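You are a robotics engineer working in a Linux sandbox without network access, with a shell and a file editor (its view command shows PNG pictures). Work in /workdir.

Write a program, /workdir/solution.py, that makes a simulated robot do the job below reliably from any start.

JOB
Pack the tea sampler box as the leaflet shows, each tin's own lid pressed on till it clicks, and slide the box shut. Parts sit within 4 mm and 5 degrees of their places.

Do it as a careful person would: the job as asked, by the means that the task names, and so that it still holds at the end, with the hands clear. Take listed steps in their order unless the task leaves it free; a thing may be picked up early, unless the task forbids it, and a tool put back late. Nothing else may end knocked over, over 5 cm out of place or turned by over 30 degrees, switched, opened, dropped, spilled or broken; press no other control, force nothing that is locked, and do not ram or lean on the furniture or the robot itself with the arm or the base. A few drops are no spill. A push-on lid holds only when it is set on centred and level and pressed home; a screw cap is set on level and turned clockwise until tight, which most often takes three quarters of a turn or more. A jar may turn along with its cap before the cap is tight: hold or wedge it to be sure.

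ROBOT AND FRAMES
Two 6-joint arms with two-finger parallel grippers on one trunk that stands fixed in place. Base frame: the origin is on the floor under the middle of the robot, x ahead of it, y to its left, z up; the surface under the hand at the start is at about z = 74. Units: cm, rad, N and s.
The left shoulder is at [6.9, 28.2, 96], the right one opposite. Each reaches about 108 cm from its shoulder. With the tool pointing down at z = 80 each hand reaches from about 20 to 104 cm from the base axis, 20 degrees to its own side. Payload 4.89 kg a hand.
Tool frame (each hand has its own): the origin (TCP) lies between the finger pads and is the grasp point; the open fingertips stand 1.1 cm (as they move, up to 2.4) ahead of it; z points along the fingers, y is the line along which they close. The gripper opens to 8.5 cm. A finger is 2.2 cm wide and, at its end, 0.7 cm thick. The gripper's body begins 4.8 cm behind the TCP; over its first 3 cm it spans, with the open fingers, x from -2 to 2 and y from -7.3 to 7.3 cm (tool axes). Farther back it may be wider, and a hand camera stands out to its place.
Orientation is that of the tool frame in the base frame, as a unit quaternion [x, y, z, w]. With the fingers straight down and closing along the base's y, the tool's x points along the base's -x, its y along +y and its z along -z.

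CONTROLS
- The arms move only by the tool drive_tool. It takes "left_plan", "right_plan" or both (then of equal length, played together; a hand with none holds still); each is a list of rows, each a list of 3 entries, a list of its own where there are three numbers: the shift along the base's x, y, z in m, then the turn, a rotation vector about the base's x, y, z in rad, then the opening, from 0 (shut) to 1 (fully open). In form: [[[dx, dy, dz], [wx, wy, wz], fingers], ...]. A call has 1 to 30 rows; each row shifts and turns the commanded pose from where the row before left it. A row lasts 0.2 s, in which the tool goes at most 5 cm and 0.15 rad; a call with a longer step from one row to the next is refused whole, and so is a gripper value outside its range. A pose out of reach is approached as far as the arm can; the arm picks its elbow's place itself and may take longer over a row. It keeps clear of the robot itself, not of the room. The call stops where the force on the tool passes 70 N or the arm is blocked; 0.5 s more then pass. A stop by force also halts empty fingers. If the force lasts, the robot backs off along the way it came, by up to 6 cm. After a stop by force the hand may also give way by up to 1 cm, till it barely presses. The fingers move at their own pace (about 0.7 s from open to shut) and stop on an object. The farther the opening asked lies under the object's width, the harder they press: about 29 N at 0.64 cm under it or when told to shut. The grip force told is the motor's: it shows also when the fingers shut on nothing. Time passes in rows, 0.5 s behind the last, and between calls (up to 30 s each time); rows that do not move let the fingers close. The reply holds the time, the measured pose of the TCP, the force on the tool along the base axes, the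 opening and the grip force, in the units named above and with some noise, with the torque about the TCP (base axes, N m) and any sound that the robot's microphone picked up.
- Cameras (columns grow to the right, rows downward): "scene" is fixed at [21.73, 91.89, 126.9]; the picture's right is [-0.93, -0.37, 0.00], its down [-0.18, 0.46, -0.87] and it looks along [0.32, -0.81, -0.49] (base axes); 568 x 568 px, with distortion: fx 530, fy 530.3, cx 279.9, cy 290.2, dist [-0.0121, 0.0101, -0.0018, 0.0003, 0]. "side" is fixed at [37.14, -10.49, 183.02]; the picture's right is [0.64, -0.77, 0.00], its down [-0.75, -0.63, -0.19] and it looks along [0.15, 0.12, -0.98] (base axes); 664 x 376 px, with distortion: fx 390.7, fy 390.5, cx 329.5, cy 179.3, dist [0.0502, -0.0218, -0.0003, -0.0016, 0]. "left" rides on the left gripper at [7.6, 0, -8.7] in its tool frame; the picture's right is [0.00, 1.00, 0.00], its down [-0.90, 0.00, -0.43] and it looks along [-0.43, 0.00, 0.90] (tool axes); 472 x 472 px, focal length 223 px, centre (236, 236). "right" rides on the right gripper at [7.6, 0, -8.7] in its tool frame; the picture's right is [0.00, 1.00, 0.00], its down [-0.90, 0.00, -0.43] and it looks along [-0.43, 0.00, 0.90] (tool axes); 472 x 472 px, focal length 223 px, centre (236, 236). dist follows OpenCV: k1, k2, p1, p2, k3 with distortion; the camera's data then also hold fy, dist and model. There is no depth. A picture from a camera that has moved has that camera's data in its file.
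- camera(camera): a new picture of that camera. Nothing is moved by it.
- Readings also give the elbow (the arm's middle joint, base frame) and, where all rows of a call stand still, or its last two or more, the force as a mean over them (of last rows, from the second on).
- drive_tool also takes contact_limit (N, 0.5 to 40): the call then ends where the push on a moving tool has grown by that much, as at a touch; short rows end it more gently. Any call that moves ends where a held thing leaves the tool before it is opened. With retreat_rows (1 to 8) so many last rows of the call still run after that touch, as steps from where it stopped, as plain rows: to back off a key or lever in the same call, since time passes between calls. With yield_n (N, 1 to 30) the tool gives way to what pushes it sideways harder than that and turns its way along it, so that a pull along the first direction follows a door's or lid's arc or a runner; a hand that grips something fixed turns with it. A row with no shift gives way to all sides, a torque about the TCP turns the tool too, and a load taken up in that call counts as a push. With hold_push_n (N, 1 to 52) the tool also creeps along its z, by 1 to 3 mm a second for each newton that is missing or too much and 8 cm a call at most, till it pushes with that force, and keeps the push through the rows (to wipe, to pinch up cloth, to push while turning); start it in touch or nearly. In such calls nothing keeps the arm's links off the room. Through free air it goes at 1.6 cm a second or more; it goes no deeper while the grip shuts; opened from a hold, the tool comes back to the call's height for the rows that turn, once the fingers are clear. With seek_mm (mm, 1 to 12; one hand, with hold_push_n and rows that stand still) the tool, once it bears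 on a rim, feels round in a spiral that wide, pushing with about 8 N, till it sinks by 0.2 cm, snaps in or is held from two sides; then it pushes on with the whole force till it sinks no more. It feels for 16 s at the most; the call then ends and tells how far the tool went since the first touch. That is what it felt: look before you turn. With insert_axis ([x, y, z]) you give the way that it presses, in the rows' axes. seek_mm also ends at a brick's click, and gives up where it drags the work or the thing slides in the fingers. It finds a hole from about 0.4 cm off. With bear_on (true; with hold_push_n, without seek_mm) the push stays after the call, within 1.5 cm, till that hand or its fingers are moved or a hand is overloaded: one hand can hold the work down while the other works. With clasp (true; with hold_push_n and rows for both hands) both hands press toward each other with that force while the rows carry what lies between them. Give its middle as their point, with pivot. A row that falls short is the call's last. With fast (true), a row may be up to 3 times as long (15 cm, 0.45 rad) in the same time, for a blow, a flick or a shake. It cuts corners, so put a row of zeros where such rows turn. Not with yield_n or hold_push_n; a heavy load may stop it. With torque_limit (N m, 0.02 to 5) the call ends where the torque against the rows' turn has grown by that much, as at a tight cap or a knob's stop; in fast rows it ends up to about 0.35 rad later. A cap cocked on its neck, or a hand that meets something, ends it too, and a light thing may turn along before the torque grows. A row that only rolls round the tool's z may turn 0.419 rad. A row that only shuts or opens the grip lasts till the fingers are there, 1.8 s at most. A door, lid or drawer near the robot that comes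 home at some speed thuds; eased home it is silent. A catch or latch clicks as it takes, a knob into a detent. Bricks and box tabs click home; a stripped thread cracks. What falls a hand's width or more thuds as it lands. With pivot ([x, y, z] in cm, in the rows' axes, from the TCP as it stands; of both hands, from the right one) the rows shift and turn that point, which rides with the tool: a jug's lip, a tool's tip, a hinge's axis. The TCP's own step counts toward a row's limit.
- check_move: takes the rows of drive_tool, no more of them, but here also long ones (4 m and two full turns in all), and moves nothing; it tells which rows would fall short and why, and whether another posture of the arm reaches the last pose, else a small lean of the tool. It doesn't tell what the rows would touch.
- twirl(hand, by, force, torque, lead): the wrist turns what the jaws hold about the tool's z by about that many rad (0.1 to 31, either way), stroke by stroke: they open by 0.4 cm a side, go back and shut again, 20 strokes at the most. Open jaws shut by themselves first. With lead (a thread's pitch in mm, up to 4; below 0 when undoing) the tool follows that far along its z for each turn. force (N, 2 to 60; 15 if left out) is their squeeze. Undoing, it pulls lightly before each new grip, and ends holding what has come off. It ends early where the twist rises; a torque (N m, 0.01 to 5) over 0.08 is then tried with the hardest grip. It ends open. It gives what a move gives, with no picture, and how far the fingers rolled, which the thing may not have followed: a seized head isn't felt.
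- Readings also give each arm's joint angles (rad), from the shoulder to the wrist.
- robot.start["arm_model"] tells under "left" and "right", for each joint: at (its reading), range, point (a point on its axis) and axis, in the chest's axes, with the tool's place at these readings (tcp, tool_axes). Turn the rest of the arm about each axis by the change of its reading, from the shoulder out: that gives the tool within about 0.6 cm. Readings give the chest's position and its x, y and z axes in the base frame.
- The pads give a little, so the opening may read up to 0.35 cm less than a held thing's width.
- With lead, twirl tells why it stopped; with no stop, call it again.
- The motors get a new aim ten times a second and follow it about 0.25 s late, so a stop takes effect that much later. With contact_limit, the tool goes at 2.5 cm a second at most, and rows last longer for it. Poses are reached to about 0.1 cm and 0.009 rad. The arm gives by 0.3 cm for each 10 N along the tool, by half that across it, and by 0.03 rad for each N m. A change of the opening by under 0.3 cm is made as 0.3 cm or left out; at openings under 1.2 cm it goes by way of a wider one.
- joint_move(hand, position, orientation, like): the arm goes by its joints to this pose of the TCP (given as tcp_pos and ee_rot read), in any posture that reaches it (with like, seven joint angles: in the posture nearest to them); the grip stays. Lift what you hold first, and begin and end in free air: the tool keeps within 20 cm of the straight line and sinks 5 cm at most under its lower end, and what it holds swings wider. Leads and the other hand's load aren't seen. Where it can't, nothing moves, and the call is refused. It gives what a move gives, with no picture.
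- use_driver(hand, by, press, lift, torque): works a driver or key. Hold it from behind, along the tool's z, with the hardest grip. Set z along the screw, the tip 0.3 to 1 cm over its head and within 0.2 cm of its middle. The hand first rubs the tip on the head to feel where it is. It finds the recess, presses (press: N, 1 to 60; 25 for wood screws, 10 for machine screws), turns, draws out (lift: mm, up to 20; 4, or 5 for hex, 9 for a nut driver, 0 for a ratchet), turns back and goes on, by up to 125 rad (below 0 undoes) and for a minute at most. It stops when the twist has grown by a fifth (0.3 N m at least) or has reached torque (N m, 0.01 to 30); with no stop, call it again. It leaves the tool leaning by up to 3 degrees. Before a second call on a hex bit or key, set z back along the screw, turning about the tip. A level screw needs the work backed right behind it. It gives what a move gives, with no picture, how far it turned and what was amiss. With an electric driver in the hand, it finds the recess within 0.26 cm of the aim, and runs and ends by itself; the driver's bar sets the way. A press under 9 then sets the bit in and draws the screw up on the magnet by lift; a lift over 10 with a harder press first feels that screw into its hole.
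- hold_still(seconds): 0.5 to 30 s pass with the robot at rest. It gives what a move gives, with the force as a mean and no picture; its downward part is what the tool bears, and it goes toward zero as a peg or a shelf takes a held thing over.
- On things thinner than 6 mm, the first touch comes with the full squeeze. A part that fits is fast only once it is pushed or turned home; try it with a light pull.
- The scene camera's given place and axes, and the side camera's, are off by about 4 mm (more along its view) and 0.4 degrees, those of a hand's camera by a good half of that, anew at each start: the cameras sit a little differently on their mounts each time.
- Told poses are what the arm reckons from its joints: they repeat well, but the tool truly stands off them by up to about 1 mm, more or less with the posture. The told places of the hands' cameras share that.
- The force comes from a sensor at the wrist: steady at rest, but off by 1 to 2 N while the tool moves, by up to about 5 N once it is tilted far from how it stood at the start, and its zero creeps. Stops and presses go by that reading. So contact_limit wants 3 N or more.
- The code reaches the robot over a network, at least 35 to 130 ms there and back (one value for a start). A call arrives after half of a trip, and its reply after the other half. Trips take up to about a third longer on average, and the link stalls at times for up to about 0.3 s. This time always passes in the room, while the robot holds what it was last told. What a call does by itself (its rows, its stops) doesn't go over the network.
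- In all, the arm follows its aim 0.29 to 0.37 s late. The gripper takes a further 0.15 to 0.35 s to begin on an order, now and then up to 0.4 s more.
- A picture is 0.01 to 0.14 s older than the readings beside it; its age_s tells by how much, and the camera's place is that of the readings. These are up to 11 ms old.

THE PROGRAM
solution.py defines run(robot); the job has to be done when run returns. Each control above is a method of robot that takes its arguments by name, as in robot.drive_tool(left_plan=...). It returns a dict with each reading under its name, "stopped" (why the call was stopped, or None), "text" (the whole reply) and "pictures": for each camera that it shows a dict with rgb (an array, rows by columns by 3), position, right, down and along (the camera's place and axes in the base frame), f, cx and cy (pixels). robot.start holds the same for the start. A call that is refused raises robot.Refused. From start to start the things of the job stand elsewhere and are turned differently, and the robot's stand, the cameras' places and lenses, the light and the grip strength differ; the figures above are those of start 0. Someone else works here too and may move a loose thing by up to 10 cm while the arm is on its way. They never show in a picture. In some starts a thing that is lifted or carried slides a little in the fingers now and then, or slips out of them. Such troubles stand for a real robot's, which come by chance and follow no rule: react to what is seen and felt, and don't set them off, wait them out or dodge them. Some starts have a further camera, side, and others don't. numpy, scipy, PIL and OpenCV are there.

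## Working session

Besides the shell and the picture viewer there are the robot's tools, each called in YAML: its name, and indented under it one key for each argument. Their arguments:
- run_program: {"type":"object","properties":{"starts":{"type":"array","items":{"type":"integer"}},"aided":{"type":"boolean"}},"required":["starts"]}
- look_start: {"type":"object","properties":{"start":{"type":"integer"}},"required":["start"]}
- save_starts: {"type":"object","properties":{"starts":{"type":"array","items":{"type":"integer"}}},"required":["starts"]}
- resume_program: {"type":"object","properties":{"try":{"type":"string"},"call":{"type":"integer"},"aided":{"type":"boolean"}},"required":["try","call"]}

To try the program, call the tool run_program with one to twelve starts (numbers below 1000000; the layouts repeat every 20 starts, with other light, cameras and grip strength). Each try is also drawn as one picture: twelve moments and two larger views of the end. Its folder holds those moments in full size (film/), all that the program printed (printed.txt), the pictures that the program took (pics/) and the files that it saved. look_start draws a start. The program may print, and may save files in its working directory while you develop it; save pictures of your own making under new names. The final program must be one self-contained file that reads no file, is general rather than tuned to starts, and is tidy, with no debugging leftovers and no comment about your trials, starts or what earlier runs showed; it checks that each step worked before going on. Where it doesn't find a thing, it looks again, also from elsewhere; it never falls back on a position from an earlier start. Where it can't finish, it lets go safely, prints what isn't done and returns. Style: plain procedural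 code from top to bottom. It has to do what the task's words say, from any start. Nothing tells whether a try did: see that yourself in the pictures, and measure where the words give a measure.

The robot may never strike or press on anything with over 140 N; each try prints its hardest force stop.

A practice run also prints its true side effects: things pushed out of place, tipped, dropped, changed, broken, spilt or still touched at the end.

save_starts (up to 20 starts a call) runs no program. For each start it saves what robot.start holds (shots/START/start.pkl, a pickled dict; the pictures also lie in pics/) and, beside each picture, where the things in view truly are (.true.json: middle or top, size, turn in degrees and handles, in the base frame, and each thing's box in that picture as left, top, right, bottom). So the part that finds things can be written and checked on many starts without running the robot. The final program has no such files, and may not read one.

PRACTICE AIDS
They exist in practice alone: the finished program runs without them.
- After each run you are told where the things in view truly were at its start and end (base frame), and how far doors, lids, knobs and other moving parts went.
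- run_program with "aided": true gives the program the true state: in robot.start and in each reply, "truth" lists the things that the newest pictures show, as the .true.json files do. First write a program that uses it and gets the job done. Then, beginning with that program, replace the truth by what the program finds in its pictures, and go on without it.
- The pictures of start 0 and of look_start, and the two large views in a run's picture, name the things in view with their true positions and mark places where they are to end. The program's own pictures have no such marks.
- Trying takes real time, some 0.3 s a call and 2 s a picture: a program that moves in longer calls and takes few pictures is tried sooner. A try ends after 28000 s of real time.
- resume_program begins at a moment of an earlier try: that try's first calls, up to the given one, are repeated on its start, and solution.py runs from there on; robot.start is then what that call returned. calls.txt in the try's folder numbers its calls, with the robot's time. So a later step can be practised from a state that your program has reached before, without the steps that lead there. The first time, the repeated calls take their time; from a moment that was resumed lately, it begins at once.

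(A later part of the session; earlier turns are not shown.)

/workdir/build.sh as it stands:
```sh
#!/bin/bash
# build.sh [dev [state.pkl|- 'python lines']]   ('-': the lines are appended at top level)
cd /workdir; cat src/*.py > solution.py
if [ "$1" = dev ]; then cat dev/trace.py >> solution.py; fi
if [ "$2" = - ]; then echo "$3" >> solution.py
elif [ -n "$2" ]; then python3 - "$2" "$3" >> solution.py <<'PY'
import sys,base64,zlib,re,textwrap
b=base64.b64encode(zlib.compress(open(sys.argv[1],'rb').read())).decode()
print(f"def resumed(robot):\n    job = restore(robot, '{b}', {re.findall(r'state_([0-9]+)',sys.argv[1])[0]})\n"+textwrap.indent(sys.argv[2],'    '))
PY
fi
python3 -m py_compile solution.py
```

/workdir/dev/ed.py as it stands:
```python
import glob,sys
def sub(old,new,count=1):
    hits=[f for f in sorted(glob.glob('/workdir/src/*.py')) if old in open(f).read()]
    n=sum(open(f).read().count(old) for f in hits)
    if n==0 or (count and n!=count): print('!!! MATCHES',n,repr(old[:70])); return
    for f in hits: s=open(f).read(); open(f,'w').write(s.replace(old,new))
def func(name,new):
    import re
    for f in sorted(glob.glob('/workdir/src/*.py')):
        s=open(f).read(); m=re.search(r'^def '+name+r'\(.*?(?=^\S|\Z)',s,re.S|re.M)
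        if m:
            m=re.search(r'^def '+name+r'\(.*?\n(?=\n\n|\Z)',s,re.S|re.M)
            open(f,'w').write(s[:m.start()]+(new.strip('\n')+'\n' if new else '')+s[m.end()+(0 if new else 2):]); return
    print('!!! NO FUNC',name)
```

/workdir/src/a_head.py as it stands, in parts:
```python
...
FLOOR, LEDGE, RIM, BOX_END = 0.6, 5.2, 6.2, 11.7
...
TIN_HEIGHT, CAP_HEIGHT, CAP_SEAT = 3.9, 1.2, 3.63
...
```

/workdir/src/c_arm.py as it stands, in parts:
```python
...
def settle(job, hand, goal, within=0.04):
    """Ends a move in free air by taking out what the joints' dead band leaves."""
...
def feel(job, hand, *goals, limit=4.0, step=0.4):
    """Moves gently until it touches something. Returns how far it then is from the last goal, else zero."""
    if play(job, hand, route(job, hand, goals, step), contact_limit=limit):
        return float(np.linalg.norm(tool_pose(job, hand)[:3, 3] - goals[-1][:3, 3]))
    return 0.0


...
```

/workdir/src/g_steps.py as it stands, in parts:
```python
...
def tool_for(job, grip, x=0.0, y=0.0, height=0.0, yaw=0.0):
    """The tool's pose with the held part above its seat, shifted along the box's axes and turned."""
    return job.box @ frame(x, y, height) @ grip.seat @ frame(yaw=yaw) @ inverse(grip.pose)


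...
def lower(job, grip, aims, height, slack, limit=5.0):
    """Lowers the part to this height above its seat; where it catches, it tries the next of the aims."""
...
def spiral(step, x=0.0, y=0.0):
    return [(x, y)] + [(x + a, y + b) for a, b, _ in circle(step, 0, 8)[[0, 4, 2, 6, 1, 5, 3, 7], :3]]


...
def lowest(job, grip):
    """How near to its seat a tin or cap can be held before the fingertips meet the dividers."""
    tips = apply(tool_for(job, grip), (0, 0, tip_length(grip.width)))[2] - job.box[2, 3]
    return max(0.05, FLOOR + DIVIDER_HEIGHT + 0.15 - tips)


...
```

View /workdir/v/a.png

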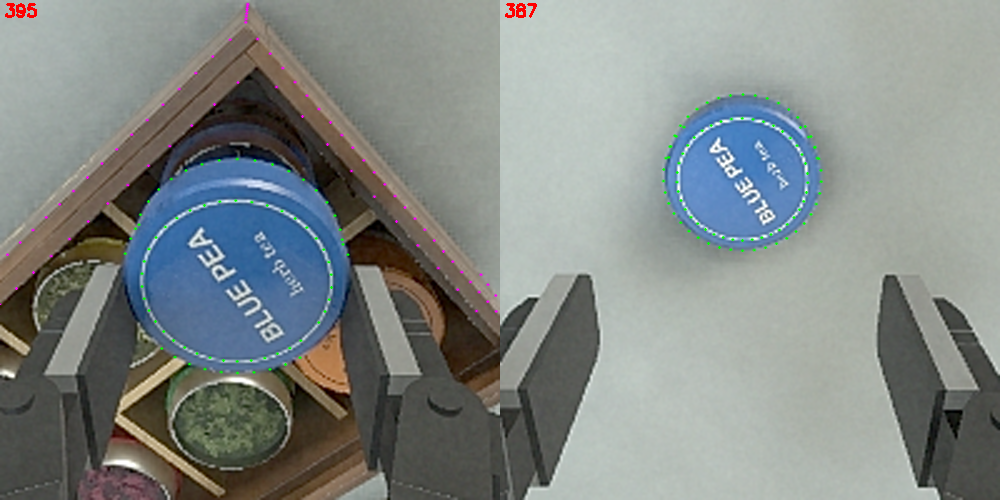

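```bash
cd /workdir; python3 - <<'E'
exec(open('dev/ed.py').read())
func('insert_cap','''
def insert_cap(job, grip):
    """It passes the box's rim above the middle of its cell, then goes over the neck of its tin. If a finger keeps
    landing on the next tin's cap, it is enough that this one has just begun to go over the neck."""
    hand, height = grip.hand, max(0.4, lowest(job, grip))
    x, y = np.clip((job.packed[grip.name[:-3] + "tin"] - grip.seat)[:2, 3], -0.25, 0.25)
    settle(job, hand, tool_for(job, grip, x / 2, y / 2, RIM - CAP_SEAT + 0.4), 0.06)
    for aims, slack in ((spiral(0.17, x, y), 0.15), ([(x, y)], 0.79 - height)):
        if feel(job, hand, tool_for(job, grip, x / 2, y / 2, 1.3), tool_for(job, grip, x, y, 1.15), step=0.3):
            return False
        if lower(job, grip, aims, height, slack, 4.0):
            return True
    return False
''')
E
cat dev/offs.py; python3 dev/offs.py 50; ls runs/063_start227/state_*; ./build.sh dev runs/063_start227/state_374.pkl 'DEV.most=DEV.calls+250; pack(job,"blue pea cap")'
```

```text
import glob,re,sys,numpy as np,collections
D=collections.defaultdict(list)
for f in sorted(glob.glob('runs/*/log.txt')):
    n=int(f.split('/')[1][:3])
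    if n<int(sys.argv[1]): continue
    s=open(f).read()
    if 'insert_lid' not in s or '#0 ' not in s: continue
    last={}
    for l in s.split('\n'):
        if ' TRUE ' in l:
            for m in re.finditer(r'([a-z][a-z0-9 .\-]+?) \((-?[0-9.]+) (-?[0-9.]+) z([0-9.]+) t([0-9.]+)( y-?[0-9]+)?\)',l.split(' TRUE ')[1]):
                last[m.group(1).strip()]=(float(m.group(2)),float(m.group(3)),float(m.group(4)),float(m.group(6)[2:]) if m.group(6) else 0,f.split('/')[1])
    for k,v in last.items(): D[k].append(v)
for k,v in D.items():
    a=np.array([x[:4] for x in v]); r=np.hypot(a[:,0],a[:,1]); ok=r<1
    w=np.argsort(-r*ok)[:3]
    print(f"{k:18s} n{ok.sum()} mean {a[ok,:2].mean(0).round(2)} sd {a[ok,:2].std(0).round(2)} yawsd {a[ok,3].std():.1f} worst", [(v[i][4],v[i][0],v[i][1]) for i in w])
long divider       n46 mean [-0.01 -0.01] sd [0.06 0.06] yawsd 0.4 worst [('054_start41', 0.15, 0.06), ('050_start67', -0.12, -0.08), ('063_start219', -0.12, -0.08)]
short divider-5.3  n46 mean [-0. -0.] sd [0.04 0.05] yawsd 89.2 worst [('054_start202', 0.1, 0.11), ('054_start97', -0.0, -0.11), ('061_start206', 0.1, 0.01)]
short divider0.5   n46 mean [ 0.   -0.01] sd [0.05 0.06] yawsd 89.2 worst [('050_start77', -0.1, -0.11), ('054_start98', 0.1, -0.11), ('061_start208', 0.1, 0.09)]
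short divider6.3   n46 mean [ 0.01 -0.  ] sd [0.05 0.05] yawsd 88.5 worst [('054_start98', 0.1, -0.11), ('063_start224', 0.14, -0.03), ('061_start206', 0.1, -0.09)]
rooibos tin        n46 mean [-0.02  0.03] sd [0.13 0.11] yawsd 0.0 worst [('054_start98', -0.35, 0.15), ('050_start87', -0.32, 0.0), ('054_start96', -0.2, 0.2)]
blue pea tin       n46 mean [-0.02 -0.01] sd [0.1  0.11] yawsd 0.0 worst [('061_start210', 0.24, -0.15), ('061_start205', -0.06, -0.26), ('050_start90', -0.05, -0.24)]
mint tin           n46 mean [-0.01  0.03] sd [0.12 0.12] yawsd 0.0 worst [('061_start210', 0.31, -0.22), ('054_start99', -0.12, 0.33), ('061_start214', 0.26, 0.2)]
fennel tin         n46 mean [-0.03  0.01] sd [0.13 0.08] yawsd 0.0 worst [('061_start210', 0.39, -0.14), ('054_start98', -0.25, -0.15), ('050_start79', -0.27, 0.0)]
hibiscus tin       n46 mean [0.05 0.02] sd [0.1  0.09] yawsd 0.0 worst [('061_start210', 0.32, 0.04), ('061_start214', 0.27, -0.01), ('054_start41', 0.16, 0.19)]
cacao tin          n46 mean [0.03 0.05] sd [0.1  0.08] yawsd 0.0 worst [('063_start221', 0.39, 0.15), ('061_start210', 0.31, -0.07), ('050_start91', 0.21, 0.17)]
rooibos lid        n46 mean [-0.01  0.03] sd [0.13 0.11] yawsd 0.0 worst [('054_start98', -0.35, 0.15), ('050_start87', -0.32, 0.0), ('054_start96', -0.2, 0.2)]
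mint lid           n46 mean [-0.01  0.03] sd [0.14 0.12] yawsd 0.0 worst [('061_start210', 0.31, -0.22), ('054_start99', -0.12, 0.33), ('061_start214', 0.26, 0.2)]
hibiscus lid       n46 mean [0.04 0.02] sd [0.1 0.1] yawsd 0.0 worst [('061_start210', 0.32, 0.04), ('054_start200', 0.25, -0.06), ('063_start228', -0.06, -0.24)]
caddy scoop        n46 mean [0.08 0.03] sd [0.08 0.09] yawsd 1.4 worst [('050_start90', 0.3, 0.2), ('050_start91', 0.21, 0.17), ('061_start210', 0.24, 0.06)]
sliding lid        n46 mean [-0.02  0.  ] sd [0.04 0.07] yawsd 0.1 worst [('050_start71', -0.1, -0.1), ('054_start202', -0.1, -0.1), ('061_start206', -0.1, 0.1)]
runs/063_start227/state_0.pkl
runs/063_start227/state_118.pkl
runs/063_start227/state_146.pkl
runs/063_start227/state_175.pkl
runs/063_start227/state_196.pkl
runs/063_start227/state_215.pkl
runs/063_start227/state_235.pkl
runs/063_start227/state_254.pkl
runs/063_start227/state_275.pkl
runs/063_start227/state_296.pkl
runs/063_start227/state_374.pkl
runs/063_start227/state_52.pkl
runs/063_start227/state_528.pkl
runs/063_start227/state_64.pkl
runs/063_start227/state_658.pkl
runs/063_start227/state_695.pkl
runs/063_start227/state_729.pkl
runs/063_start227/state_755.pkl
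runs/063_start227/state_781.pkl
runs/063_start227/state_803.pkl
runs/063_start227/state_810.pkl
runs/063_start227/state_841.pkl
runs/063_start227/state_92.pkl
```

resume_program:
  try: "063_start227"
  call: 374
  aided: true

```text
start 227: the program ran to its end; ended at 604 s after 47 calls; force stops 0; side effects: none; picture: runs/064_start227/film.png
truly, at the start (base frame, cm): sampler box middle [57.0, 0.1, 77.1], turned -73.0 degrees; long divider middle [43.4, -23.1, 76.4], turned -88.0 degrees; short divider middle [31.4, -23.4, 76.4], turned -88.0 degrees; short divider middle [35.4, -23.3, 76.4], turned -88.0 degrees; short divider middle [39.4, -23.2, 76.4], turned -88.0 degrees; rooibos tin middle [57.2, 23.8, 75.9], turned 67.0 degrees; mint tin middle [70.5, 19.7, 75.9], turned -165.0 degrees; hibiscus tin middle [33.4, 22.8, 75.9], turned 88.0 degrees; blue pea tin middle [49.2, 33.3, 75.9], turned -150.0 degrees; fennel tin middle [45.1, 22.2, 75.9], turned 9.0 degrees; cacao tin middle [64.1, 33.8, 75.9], turned 12.0 degrees; caddy scoop middle [61.0, -20.9, 74.9], turned -123.0 degrees; sliding lid middle [35.7, 5.3, 74.9], turned -104.0 degrees; rooibos lid middle [45.5, 45.9, 74.6], turned -100.0 degrees; mint lid middle [29.6, 37.4, 74.6], turned -15.0 degrees; hibiscus lid middle [33.4, 29.4, 74.6], turned -96.0 degrees
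truly, at the end (base frame, cm): sampler box middle [56.8, 0.1, 77.1], turned -83.0 degrees; long divider middle [56.6, 1.8, 76.4], turned -83.0 degrees; short divider middle [57.6, -6.1, 76.4], turned -172.0 degrees; short divider middle [56.8, -0.4, 76.4], turned -172.0 degrees; short divider middle [56.1, 5.4, 76.4], turned -172.0 degrees; rooibos tin middle [58.5, 8.6, 76.5], turned 115.0 degrees; mint tin middle [59.5, 2.8, 76.5], turned -159.0 degrees; hibiscus tin middle [60.1, -2.9, 76.5], turned 95.0 degrees; blue pea tin middle [53.1, 7.6, 76.5], turned 172.0 degrees; fennel tin middle [53.5, 2.2, 76.5], turned 16.0 degrees; cacao tin middle [54.3, -3.7, 76.5], turned 17.0 degrees; caddy scoop middle [61.0, -20.9, 74.9], turned -123.0 degrees; sliding lid middle [35.7, 5.3, 74.9], turned -104.0 degrees; rooibos lid middle [58.5, 8.6, 78.2], turned -51.0 degrees; mint lid middle [29.6, 37.4, 74.6], turned -15.0 degrees; hibiscus lid middle [33.4, 29.4, 74.6], turned -96.0 degrees
calls 421 clock 603.6
off:
```

```bash
cd /workdir; cut -c1-150 runs/064_start227/log.txt | tail -24
```

```text
  #382 l lim 4.0 box[-24.17  -0.83   2.34] F[-1.7 -0.4  2.2] w4.84  
  #386 TRUE long divider (-0.01 0.01 z2.4 t0 y0); short divider6.3 (-0.05 0.04 z2.4 t0 y-89); short divider0.5 (-0.00 -0.06 z2.4 t0 y-89); short divid
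  #386 spot CAP 0.94 [ 0.01 -0.03  0.    0.    0.    0.  ]
  #387 l lim 6.0 box[-24.13  -0.81   4.5 ] F[-0.6  0.5  0.5] w6.35  
  #389 l lim 5.0 box[-24.14  -0.82   2.44] F[-0.9  0.   0.4] w6.35  
  #390 l fingers 4.05 -> 4.84 grip 25.5
  #393 measure_grip CAP 0.97 [ 0.01 -0.02 -0.01  0.3   0.89 -0.  ]
  #393 measure_grip CAP 0.87 [ 0.01  0.    0.   -0.    0.    0.  ]
  kind blue pea cap {'rooi': 1.85, 'blue': 0.18, 'mint': 0.99, 'fenn': 2.02, 'hibi': 1.56, 'caca': 1.1} 1.0
  #393 refind_box FILLED_BOX 0.95 [-0.01  0.01  0.    0.    0.    0.02]
  #395 l lim 4.0 box[-7.55 -2.21  7.07] F[-0.8  0.4  0.2] w4.84  
  #396 l lim 4.0 box[-7.55 -2.19  6.93] F[-0.3  0.2  1.3] w4.84 row 3 (left hand): TOUCH 
  #398 l lim 4.0 box[-7.31 -2.25  7.38] F[-1.   0.6 -0.1] w4.84  
  #399 l lim 4.0 box[-7.34 -2.22  6.94] F[-0.6 -0.2  1.2] w4.84 row 4 (left hand): TOUCH 
  #401 l lim 4.0 box[-7.67 -2.15  7.38] F[-1.   0.1 -0.4] w4.84  
  #402 l lim 4.0 box[-7.68 -2.16  6.86] F[-0.5  0.6  0. ] w4.84 row 4 (left hand): TOUCH 
  #404 l lim 4.0 box[-7.56 -1.99  7.51] F[-0.5  0.1 -0.7] w4.84  
  #405 l lim 4.0 box[-7.59 -2.01  6.98] F[-0.4  0.1  0.6] w4.84 row 4 (left hand): TOUCH 
  #407 l lim 4.0 box[-7.54 -2.36  7.39] F[-0.6  0.2 -0.5] w4.84  
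  #408 l lim 4.0 box[-7.54 -2.34  6.62] F[-0.3  0.8  1.1] w4.84 row 4 (left hand): TOUCH 
  #416 refind_box FILLED_BOX 0.96 [ 0.01 -0.02  0.    0.    0.   -0.06]
  #416 look_over CAP 0.67 [ 0.28 -0.08  0.   -0.31  0.38  0.  ]
  #419 l lim 4.0 box[-7.93 -2.69  7.33] F[-0.6  0.4  1.4] w0.0 row 9 (left hand): TOUCH 
  #420 l lim 35.0 box[-7.84 -2.58  7.19] F[-0.5  0.5  4.5] w0.0 row 10 (left hand): TOUCH snap
```

```bash
cd /workdir && ls && cat build.sh && wc -l src/*.py && cat src/a_head.py src/b_geom.py
```

```text
__pycache__
ba.py
build.sh
dev
e.py
geo.py
lib0.py
m1.py
m2.py
m3.py
m4.py
m5.py
m6.py
mont.py
par.sh
pics
runs
shots
solution.py
src
src_v1
start0
summ.py
t1.py
t10.py
t11.py
t12.py
t13.py
t14.py
t15.py
t16.py
t17.py
t18.py
t19.py
t2.py
t20.py
t21.py
t22.py
t23.py
t24.py
t25.py
t26.py
t27.py
t28.py
t29.py
t3.py
t30.py
t31.py
t32.py
t4.py
t5.py
t6.py
t7.py
t8.py
t9.py
t_cal.py
t_cal2.py
v
#!/bin/bash
# build.sh [dev [state.pkl|- 'python lines']]   ('-': the lines are appended at top level)
cd /workdir; cat src/*.py > solution.py
if [ "$1" = dev ]; then cat dev/trace.py >> solution.py; fi
if [ "$2" = - ]; then echo "$3" >> solution.py
elif [ -n "$2" ]; then python3 - "$2" "$3" >> solution.py <<'PY'
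import sys,base64,zlib,re,textwrap
b=base64.b64encode(zlib.compress(open(sys.argv[1],'rb').read())).decode()
print(f"def resumed(robot):\n    job = restore(robot, '{b}', {re.findall(r'state_([0-9]+)',sys.argv[1])[0]})\n"+textwrap.indent(sys.argv[2],'    '))
PY
fi
python3 -m py_compile solution.py
   55 src/a_head.py
  307 src/b_geom.py
  261 src/c_arm.py
  160 src/d_vision.py
  408 src/e_search.py
  269 src/f_grip.py
  375 src/g_steps.py
   81 src/h_run.py
 1916 total
"""Packs the tea sampler box in the leaflet's order: dividers, tins, their lids ("caps"), scoop, sliding lid.

Lengths are in cm, angles in degrees, poses are 4 x 4 matrices. Everything is located by matching the parts' edges
in the pictures of the hand cameras. Each part is measured again in the fingers and checked once it is in the box.
"""
from functools import cache
from itertools import cycle, product
from operator import itemgetter
from types import SimpleNamespace

import cv2
import numpy as np
from scipy.ndimage import gaussian_filter, maximum_filter
from scipy.optimize import linear_sum_assignment
from scipy.spatial import ConvexHull
from scipy.spatial.transform import Rotation

HANDS = ("left", "right")
SIDE, OTHER = {"left": 1, "right": -1}, {"left": "right", "right": "left"}
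SHOULDER, ARM_OFFSET, ARM_LENGTH, WRIST_OFFSET, WRIST_LENGTH = (6.0, 42.0, 96.0), 13.4, 81.7, 10.0, 24.2
LEAST_SPAN, LEAST_RADIUS, FULL_OPENING = 16.0, 21.0, 8.53
MOUNT_SPREAD = [0.3, 0.3, 0.4, 0.004, 0.004, 0.004]
WORK_AREA = (24, 100, -54, 64)

# The box's frame lies on the table under its middle; x points to the end where the lid slides in.
FLOOR, LEDGE, RIM, BOX_END = 0.6, 5.2, 6.2, 11.7
LONG_SEAT, SHORT_SEATS, SCOOP_SEAT, LID_SEAT = -1.7, (-5.3, 0.5, 6.3), 9.2, 0.2
CELLS = {"rooibos": (-8.2, 2.9), "blue pea": (-8.2, -2.9), "mint": (-2.4, 2.9), "fennel": (-2.4, -2.9),
         "hibiscus": (3.4, 2.9), "cacao": (3.4, -2.9)}
DIVIDER_HEIGHT, LONG_HALF, SHORT_HALF, LID_HALF = 3.6, 9.15, 5.55, 11.5
TIN_HEIGHT, CAP_HEIGHT, CAP_SEAT = 3.9, 1.2, 3.63
CLEAR_HEIGHT = RIM + 1.4

# How far a packed part may be from its seat (a third more if it can't be bettered): sideways, in height, tilt and yaw.
TOLERANCES = {"long": (0.3, 0.3, 4, 3), "short": (0.3, 0.3, 4, 3), "tin": (0.65, 0.3, 4, 180), "cap": (0.4, 0.65, 12, 180),
              "scoop": (0.3, 0.3, 5, 3.5), "lid": (0.25, 0.3, 3, 3)}

# How much the fingers open to let go of a part in the box, and the room they want round them, if need be less and less.
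RELEASES = {"long": 1.2, "short": 1.2, "tin": 0.45, "cap": 0.36, "scoop": 0.52, "lid": 0.45}
CLEARANCES = (0.02, -0.15, -0.35)

# Colours as log(red / green) and log(blue / green), with the table as grey. A tin is known by its tea.
COLOURS = {"rooibos tin": (0.48, -0.21), "blue pea tin": (-0.03, 0.12), "mint tin": (-0.09, -0.34),
           "fennel tin": (0.03, -0.34), "hibiscus tin": (0.42, 0.13), "cacao tin": (0.21, -0.09),
           "rooibos cap": (0.55, -0.92), "blue pea cap": (-0.5, 0.54), "mint cap": (-0.48, -0.4),
           "fennel cap": (0.14, -1.27), "hibiscus cap": (0.95, -0.05), "cacao cap": (0.33, -0.24)}
LIGHT_WOOD, DARK_WOOD = (0.24, -0.35), (0.22, -0.13)
DIVIDERS = ("long divider", "first short divider", "second short divider", "third short divider")
ORDER = (*DIVIDERS, *COLOURS, "scoop", "sliding lid")


class Trouble(Exception):
    """A step that did not work."""


# ---------------------------------------------------------------- geometry

def frame(x=0.0, y=0.0, z=0.0, yaw=0.0, pitch=0.0, roll=0.0):
    pose = np.eye(4)
    pose[:3, :3] = Rotation.from_euler("ZYX", [yaw, pitch, roll], degrees=True).as_matrix()
    pose[:3, 3] = x, y, z
    return pose


def nudge(step):
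    """The pose for a shift and a rotation vector (rad)."""
    pose = np.eye(4)
    pose[:3, :3] = cv2.Rodrigues(np.asarray(step[3:6], float))[0]
    pose[:3, 3] = step[:3]
    return pose


def inverse(pose):
    return np.linalg.inv(pose)


def apply(pose, points):
    return np.asarray(points, float) @ pose[:3, :3].T + pose[:3, 3]


def raised(pose, height):
    return frame(z=height) @ pose


def wrap(angle):
    return (angle + 180.0) % 360.0 - 180.0


def yaw_of(pose):
    return np.degrees(np.arctan2(pose[1, 0], pose[0, 0]))


def tilt_of(pose):
    return np.degrees(np.arccos(np.clip(pose[2, 2], -1, 1)))


def unit(vectors):
    return vectors / (np.linalg.norm(vectors, axis=-1, keepdims=True) + 1e-9)


def twist(a, b):
    """The shift and the rotation vector from pose a to pose b, along a's axes."""
    step = inverse(a) @ b
    return np.r_[step[:3, 3], Rotation.from_matrix(step[:3, :3]).as_rotvec()]


def apart(a, b):
    return np.linalg.norm(a[:2, 3] - b[:2, 3])


DOWN = frame(pitch=180.0)


def tool_at(x, y, z, yaw=0.0):
    """The tool pointing down; its camera looks towards yaw."""
    return frame(x, y, z, yaw) @ DOWN


def heading(tool):
    """The tool's yaw, as it would be if it were swung straight back to point down."""
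    _, _, z, w = Rotation.from_matrix((tool @ DOWN)[:3, :3]).as_quat()
    return wrap(2 * np.degrees(np.arctan2(z, w)))


def backed(tool, distance):
    return tool @ frame(z=-distance)


def tip_length(width):
    """How far the fingertips stand ahead of the TCP at this opening."""
    return float(np.interp(width, [0.0, 1.5, 3.0, 4.85, 6.5, FULL_OPENING], [2.40, 2.43, 2.36, 2.14, 1.77, 1.1]))


# ---------------------------------------------------------------- shapes: edges to look for, blocks that they fill

ANY_STEP, DARK_ON_LEFT, THIN_LINE = 0, 1, 2


def line(a, b, count):
    """Edges are rows of a point, a direction and how the edge looks."""
    a, b = np.array(a, float), np.array(b, float)
    points = a + np.outer((np.arange(count) + 0.5) / count, b - a)
    return np.hstack([points, np.tile([*unit(b - a), ANY_STEP], (count, 1))])


def circle(radius, z, count, x=0.0, y=0.0, look=ANY_STEP):
    cos, sin = np.cos(np.arange(count) * 2 * np.pi / count), np.sin(np.arange(count) * 2 * np.pi / count)
    return np.stack(np.broadcast_arrays(x + radius * cos, y + radius * sin, z, -sin, cos, 0.0, look), 1)


def mirrored(*edges):
    """The edges and their mirror images in y."""
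    edges = np.vstack(edges)
    return np.vstack([edges, edges * [1, -1, 1, 1, -1, 1, 1]])


def rectangle(x0, x1, half, z, cut=0.2):
    side = [(x0, half - cut), (x0 + cut, half), (x1 - cut, half), (x1, half - cut)]
    corners = side + [(x, -y) for x, y in side[::-1]]
    return np.vstack([line((*a, z), (*b, z), max(1, int(2 * np.hypot(b[0] - a[0], b[1] - a[1]))))
                      for a, b in zip(corners, corners[1:] + corners[:1])])


def shape(edges, blocks, outline=False):
    """Blocks are rows of x0, x1, y0, y1, z0, z1. With outline, only steps against what lies behind the thing count."""
    return SimpleNamespace(edges=np.vstack(edges), blocks=np.array(blocks, float), outline=outline)


def corners_of(thing):
    return thing.blocks[:, list(product((0, 1), (2, 3), (4, 5)))].reshape(-1, 3)


def boxed(thing):
    """The same shape with one block around all of it."""
    return shape([thing.edges], [np.c_[corners_of(thing).min(0), corners_of(thing).max(0)].ravel()])


def box_shape(spots):
    edges = [mirrored(line((-11.5, 6.38, RIM), (11.5, 6.38, RIM), 44), line((-11.1, 5.6, RIM), (10.7, 5.6, RIM), 30),
                      line((11.68, 6.38, 0.5), (11.68, 6.38, 6), 8), line((-11.68, 6.38, 0.5), (-11.68, 6.38, 6), 8),
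                      line((11.68, 6.1, RIM), (11.68, 6.3, RIM), 6)),
             line((-11.68, -6.2, RIM), (-11.68, 6.2, RIM), 30), line((-11.3, -5.4, RIM), (-11.3, 5.4, RIM), 12),
             line((11.68, -5.8, 5.18), (11.68, 5.8, 5.18), 30), line((10.9, -5.4, 5.18), (10.9, 5.4, 5.18), 18)]
    edges += [circle(2.1, 0.67, 28, *CELLS[name]) for name in spots]
    blocks = [(-11.7, 11.7, 5.6, 6.4, 0, RIM), (-11.7, 11.7, -6.4, -5.6, 0, RIM), (10.9, 11.7, -6.4, 6.4, 0, LEDGE),
              (-11.7, -10.9, -6.4, 6.4, 0, LEDGE), (-11.7, -11.3, -6.4, 6.4, 0, RIM), (-11.7, 11.7, -6.4, 6.4, 0, FLOOR)]
    return shape(edges, blocks)


def divider_shape(half, slots=()):
    """A standing divider as seen from above. The frame lies at the middle of the lower edge."""
    top = DIVIDER_HEIGHT
    ends = [-half] + [slot + side for slot in slots for side in (-0.25, 0.25)] + [half]
    edges = [line((x, -0.13, top), (x, 0.13, top), 4) for x in ends]
    edges += [line((x, -0.13, 0), (x, 0.13, 0), 2) for x in (-half, half)]
    edges += [mirrored(line((a + 0.1, 0.2, top), (b - 0.1, 0.2, top), int(2 * (b - a))))
              for a, b in zip(ends[::2], ends[1::2])]
    edges += [mirrored(line((x, 0.2, 0.3), (x, 0.2, top - 0.3), 5)) for x in (-half, half)]
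    return shape(edges, [(-half, half, -0.2, 0.2, 0, top)])


def board_shape(half, slots, open_side):
    """A divider as seen from any side; its slots open at the height open_side."""
    top = DIVIDER_HEIGHT
    edges = [line((-half, 0.2, z), (half, 0.2, z), int(3 * half)) for z in (0, top)]
    edges += [line((x, 0.2, 0.2), (x, 0.2, top - 0.2), 8) for x in (-half, half)]
    edges += [line((slot + side, 0.2, top / 2), (slot + side, 0.2, open_side), 6) for slot in slots for side in (-0.25, 0.25)]
    return shape([mirrored(*edges)], [(-half, half, -0.2, 0.2, 0, top)])


def rack_place(name):
    """Where a divider stands in the rack, whose frame lies on the table under the long one."""
    return frame(0, -4.0 * DIVIDERS.index(name), FLOOR)


def rack_shape(names):
    """The rack with the named dividers in it."""
    edges = [rectangle(-5.0, 5.0, 7.75, FLOOR)[::2] - [0, 6, 0, 0, 0, 0, 0]]
    edges += [line((x, -13.7, 1.75), (x, 1.7, 1.75), 12) for x in (-4.5, -3.0, 3.0, 4.5)]
    blocks = [(-5, 5, -13.75, 1.75, 0, FLOOR), (3, 4.5, -13.75, 1.75, 0, 1.75), (-4.5, -3, -13.75, 1.75, 0, 1.75)]
    for name in names:
        divider, shift = LONG if name == DIVIDERS[0] else SHORT, rack_place(name)[:3, 3]
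        edges.append(divider.edges + [*shift, 0, 0, 0, 0])
        blocks.append(divider.blocks[0] + shift.repeat(2))
    return shape(edges, blocks)


def round_blocks(radius, low, high):
    return [(-x, x, -y, y, low, high) for x, y in circle(radius, 0, 32)[1:8, :2]]


def marks(radius, z, painted):
    """A ring of points that are painted (1) or not (-1)."""
    return np.c_[circle(radius, z, 12)[:, :3], np.full(12, painted)]


def patch(xs, ys, zs):
    """A grid of points that show the part's colour."""
    return np.array(list(product(xs, ys, zs, [1])), float)


def gripper_blocks(width):
    """What the gripper hides from its own camera."""
    inner, outer, tip = width / 2 - 0.25, width / 2 + 1.5, tip_length(width)
    return np.array([(-1.25, 1.25, inner, outer, -4, tip + 0.1), (-1.25, 1.25, -outer, -inner, -4, tip + 0.1),
                     (-2.0, 2.0, inner - 1, 8, -9, tip - 3.6), (-2.0, 2.0, -8, 1 - inner, -9, tip - 3.6),
                     (-4.0, 2.6, -8, 8, -9, -4.6)])


@cache
def hand_shape(width):
    """Points along the outside of the fingers, the gripper's body, its camera and the wrist, and their blocks."""
    y, tip = width / 2, tip_length(width)
    finger = [(1.1, y, tip), (1.1, y + 0.65, tip), (1.1, y + 0.65, tip - 3.7), (1.1, y, tip - 3.7), (1.1, y, tip)]
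    back = [(0.73, y + 1.3, tip - 0.65), (0.73, y + 1.3, tip - 3), (1.8, y + 2.2, tip - 4.4), (2.0, 7.3, -4.8),
            (2.0, 7.3, -7.8), (4.0, 4.0, -14.0), (6.0, 6.0, -24.0)]
    ways = [*zip(finger, finger[1:]), *zip(back, back[1:]), ((11.0, 3, -9.0), (7.0, 3, -6.5))]
    ways += [((x, y, z), (0, y, z)) for x, y, z in (finger[0], finger[1], back[0], (2.0, 2.0, -4.8), (11.0, 0, -9.0))]
    edges = mirrored(*[line(a, b, 6) for a, b in ways], *[line(a, np.add(a, 1e-3), 1) for a, _ in ways])
    edges = np.vstack([edges, (edges * [-1, 1, 1, -1, 1, 1, 1])[edges[:, 0] < 6.5]])
    blocks = [(-1.1, 1.1, y, y + 1.3, -4.8, tip), (-1.8, 1.8, 0, y + 2.4, -4.8, tip - 3.7), (-2, 2, 0, 7.3, -7.8, -4.8),
              (-4.5, 4.5, 0, 4.5, -24, -7.8), (2, 11, 0, 3, -12, -6.5)]
    return shape([edges], blocks + [(x0, x1, -y1, -y0, z0, z1) for x0, x1, y0, y1, z0, z1 in blocks])


LONG_SLOTS = [seat - LONG_SEAT for seat in SHORT_SEATS]
EMPTY_BOX, FILLED_BOX = box_shape([name for name in CELLS if name != "cacao"]), box_shape([])
LONG, SHORT = divider_shape(LONG_HALF, LONG_SLOTS), divider_shape(SHORT_HALF)
LONG_BOARD, SHORT_BOARD = board_shape(LONG_HALF, LONG_SLOTS, DIVIDER_HEIGHT), board_shape(SHORT_HALF, [0], 0)
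RACK = rack_shape([])
TIN = shape([circle(1.93, TIN_HEIGHT, 40, look=DARK_ON_LEFT)], round_blocks(2.3, 0, 3.05) + round_blocks(2.1, 3.0, 3.85))
WHOLE_TIN = shape([TIN.edges] + [circle(2.3, z, 28) for z in (0.1, 0.8, 2.1, 3.05)] + [circle(2.12, 3.85, 28)], TIN.blocks)
CAP = shape([circle(2.42, 1.12, 40), circle(2.42, 0, 40), circle(2.0, CAP_HEIGHT, 40, look=THIN_LINE)],
            round_blocks(2.42, 0, 1.12), outline=True)
WHOLE_CAP = shape([CAP.edges, circle(2.2, 0, 40)], CAP.blocks)
PAINT = {"tin": np.vstack([marks(1.5, 0, 1), marks(2.3, 0.45, 1), marks(2.3, 1.45, -1), marks(2.3, 2.6, 1),
                           marks(2.15, 3.5, -1), marks(1.1, 3.85, 1)]),
         "cap": np.vstack([marks(1.6, 0, 1), marks(1.6, CAP_HEIGHT, 1), marks(2.42, 0.6, 1)]),
         "long": patch(np.linspace(-8.2, 8.2, 9), (-0.2, 0.2), (0.9, 2.7)),
         "short": patch(np.linspace(-4.7, 4.7, 8), (-0.2, 0.2), (0.9, 2.7)),
         "scoop": np.vstack([patch((-4, -2.4, -0.8), (-0.68, 0.68), [0.9]), patch((-4, -2.4, -0.8), [0], (0.05, 1.5)),
                             patch((1.2, 2.5, 3.9), (-1.3, 1.3), [1.0]), patch((1.2, 2.5, 3.9), [0], (0.0, 1.8))]),
         "lid": np.vstack([patch((7, 9), (-4, 0, 4), (0, 0.4)), patch((-9, -3, 3), (-5.45, 5.45), (0, 0.4))])}
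SCOOP = shape([rectangle(0.3, 4.8, 1.3, 1.8, 0.6), rectangle(0.7, 4.55, 1.0, 1.8, 0.4),
               mirrored(line((-4.6, 0.68, 1.35), (0.1, 0.68, 1.35), 10), line((-4.6, 0.68, 0.4), (0.1, 0.68, 0.4), 10)),
               line((-4.75, -0.5, 1.35), (-4.75, 0.5, 1.35), 3), line((-4.75, -0.5, 0.4), (-4.75, 0.5, 0.4), 3)],
              [(-4.75, 0.3, -0.68, 0.68, 0.4, 1.35), (-4.6, 0.3, -0.3, 0.3, 0, 1.6), (0.6, 4.5, 1.0, 1.3, 0, 1.8),
               (0.6, 4.5, -1.3, -1.0, 0, 1.8), (0.6, 4.5, -1.3, 1.3, 0, 0.35)])
WHOLE_SCOOP = shape([rectangle(0.3, 4.8, 1.28, z, 0.6) for z in (0.38, 1.76)] + [rectangle(0.7, 4.4, 0.8, 0.05, 0.3)]
                    + [rectangle(0.7, 4.55, 1.0, 1.8, 0.4) * [1, 1, 1, -1, -1, -1, 0] + [0, 0, 0, 0, 0, 0, DARK_ON_LEFT]]
                    + [rectangle(-4.75, 0.3, y, z) for y, z in ((0.4, 0.05), (0.68, 0.32), (0.68, 1.3), (0.4, 1.56))],
                    [(-4.75, 0.3, -0.68, 0.68, 0.32, 1.3), (-4.75, 0.7, -0.4, 0.4, 0.05, 1.56), (0.6, 4.5, -1.28, 1.28, 0.38, 1.76),
                     (0.3, 4.8, -0.7, 0.7, 0.38, 1.76), (0.7, 4.4, -0.8, 0.8, 0.05, 0.5)], outline=True)
SLIDER = shape([rectangle(-11.5, 11.5, 5.9, z) for z in (0.0, 0.4)] + [rectangle(-10.4, 6.0, 5.0, z) for z in (0.0, 0.4)]
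               + [rectangle(10.2, 11.5, 5.3, 1.75)],
               [(-11.5, 11.5, 5.0, 5.9, 0, 0.4), (-11.5, 11.5, -5.9, -5.0, 0, 0.4), (-11.5, -10.4, -5.9, 5.9, 0, 0.4),
                (6.0, 11.5, -5.9, 5.9, 0, 0.4), (10.2, 11.5, -5.3, 5.3, 0, 1.75)], outline=True)
SHUT_SLIDER = shape([line((x, -4.8, z), (x, 4.8, z), 20) for x, z in ((-10.4, 0.4), (6.0, 0.4), (10.15, 1.7), (11.45, 1.7))]
                    + [mirrored(line((-10, 5, 0.4), (5.5, 5, 0.4), 6))], SLIDER.blocks)
LEAFLET = shape([line((0.2, -20.8, 0.25), (0.2, 20.8, 0.25), 60), mirrored(line((0, 20.9, 0.1), (11.5, 20.9, 16.4), 30))],
                [(12, 22, -20, 20, 0, 1)])
LEAFLET_ROOM = shape([LEAFLET.edges], [(0.7 * z - margin, 22, -20.9 - margin, 20.9 + margin, z, z + 1)
                                       for z, margin in enumerate(np.minimum(0.2 * np.arange(28), 0.6))])
OPEN_PADS = mirrored(line((1.1, 4.22, 0.70), (1.1, 4.80, 0.70), 5), line((0.8, 4.11, 0.69), (-0.5, 4.11, 0.69), 6),
                     line((-0.78, 4.11, 0.2), (-0.78, 4.11, -2.4), 10), line((1.1, 4.4, 0.3), (1.1, 4.4, -2.5), 8),
                     line((1.1, 4.91, 0.5), (1.1, 4.91, -0.1), 3))


# ---------------------------------------------------------------- the parts

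def part_of(kind, seen, whole, middle, holds, width, seats, spins, pinches):
    """Seen and whole: its shape from above and from any side. Holds: the tool's poses in its frame from which it can be
    put in, the best first. Seats: its poses in the box. Spins: the turns that leave it alike. Pinches: further places
    to take it by, as a point, the direction in which the fingers close and the width there."""
    return SimpleNamespace(kind=kind, seen=seen, whole=whole, middle=np.array(middle, float), holds=holds, width=width,
                           seats=seats, spins=spins, pinches=pinches)


def divider_part(name):
    z, is_long = DIVIDER_HEIGHT - 1.5 + tip_length(0.4), name == DIVIDERS[0]
    half = LONG_HALF if is_long else SHORT_HALF
    places = np.linspace(1.2 - half, half - 1.2, 9 if is_long else 7)
    pinches = [((x, 0, DIVIDER_HEIGHT / 2), (0, 0, 1), DIVIDER_HEIGHT) for x in places]
    pinches += [((x, 0, height), (0, 1, 0), 0.4) for x in (0.6 - half, *places[1::2], half - 0.6) for height in (0.6, 3.0)]
    if is_long:
        return part_of("long", LONG, LONG_BOARD, (0, 0, 1.8), [tool_at(0, 0, z, yaw) for yaw in (0, 180)], 0.4,
                       [frame(LONG_SEAT, 0, FLOOR)], [0], pinches)
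    seats = [frame(SHORT_SEATS[DIVIDERS.index(name) - 1], 0, FLOOR, yaw) for yaw in (90, -90)]
    return part_of("short", SHORT, SHORT_BOARD, (0, 0, 1.8), [tool_at(-1.7, 0, z)], 0.4, seats, [0, 180], pinches)


def round_part(name):
    """Fingers reach into a corner cell only slantwise and set off towards the middle of the box."""
    (x, y), kind, spins = CELLS[name[:-4]], name[-3:], range(0, 360, 15)
    top, depths, width, z = (TIN_HEIGHT, (0.85, 0.24), 4.35, FLOOR) if kind == "tin" else (CAP_HEIGHT, (0.72, 0.45), 4.85, CAP_SEAT)
    shift, yaws, seats = 0.0, [0], [frame(x, y, z, yaw) for yaw in (90, -90)]
    if x < SHORT_SEATS[0]:
        shift, yaws, seats = 0.75, [0, 180], [frame(x, y, z, -47 * np.sign(y))]
    holds = [tool_at(shift, 0, top - depth + tip_length(width), yaw) for depth in depths for yaw in yaws]
    across = circle(1, 0, 24)[:12, :3]
    if kind == "tin":
        pinches = [((0, 0, height), way, 4.6) for way in across for height in (0.1, 0.6, 1.5, 2.5)]
        pinches += [((1.7 * a, 1.7 * b, TIN_HEIGHT / 2), (0, 0, 1), TIN_HEIGHT) for a, b, _ in circle(1, 0, 12)[:, :3]]
        return part_of(kind, TIN, WHOLE_TIN, (0, 0, 1.55), holds, width, seats, spins, pinches)
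    pinches = [((0, 0, 0.6), way, width) for way in across]
    pinches += [((1.9 * a, 1.9 * b, 0.6), (0, 0, 1), CAP_HEIGHT) for a, b, _ in circle(1, 0, 12)[:, :3]]
    return part_of(kind, CAP, WHOLE_CAP, (0, 0, 0.6), holds, width, seats, spins, pinches)


PARTS = {name: divider_part(name) for name in DIVIDERS} | {name: round_part(name) for name in COLOURS}
PARTS["scoop"] = part_of("scoop", SCOOP, WHOLE_SCOOP, (0, 0, 0.9),
                         [tool_at(2.55, -1.15, 1.0 + tip_length(0.3), yaw) for yaw in (0, 180)], 0.35,
                         [frame(SCOOP_SEAT, 0, FLOOR, -90)], [0],
                         [((x, 0, 0.8), way, 1.55) for x in (-3.8, -2.4, -1.2) for way in ((0, 1, 0), (0, 0, 1))]
                         + [((2.55, 0, 0.9), (0, 1, 0), 2.6), ((2.55, 0, 0.9), (0, 0, 1), 1.8)])
PARTS["sliding lid"] = part_of("lid", SLIDER, SLIDER, (0, 0, 0.2),
                               [tool_at(10.85, 0, 0.55 + tip_length(1.3), yaw) for yaw in (90, -90)], 1.35,
                               [frame(LID_SEAT, 0, LEDGE)], [0],
                               [((10.85, y, 1.2), (1, 0, 0), 1.35) for y in (-4, 0, 4)]
                               + [((x, y, 0.2), (0, 0, 1), 0.4) for x in (-10.9, 0, 8) for y in (-5.3, 5.3)])
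```

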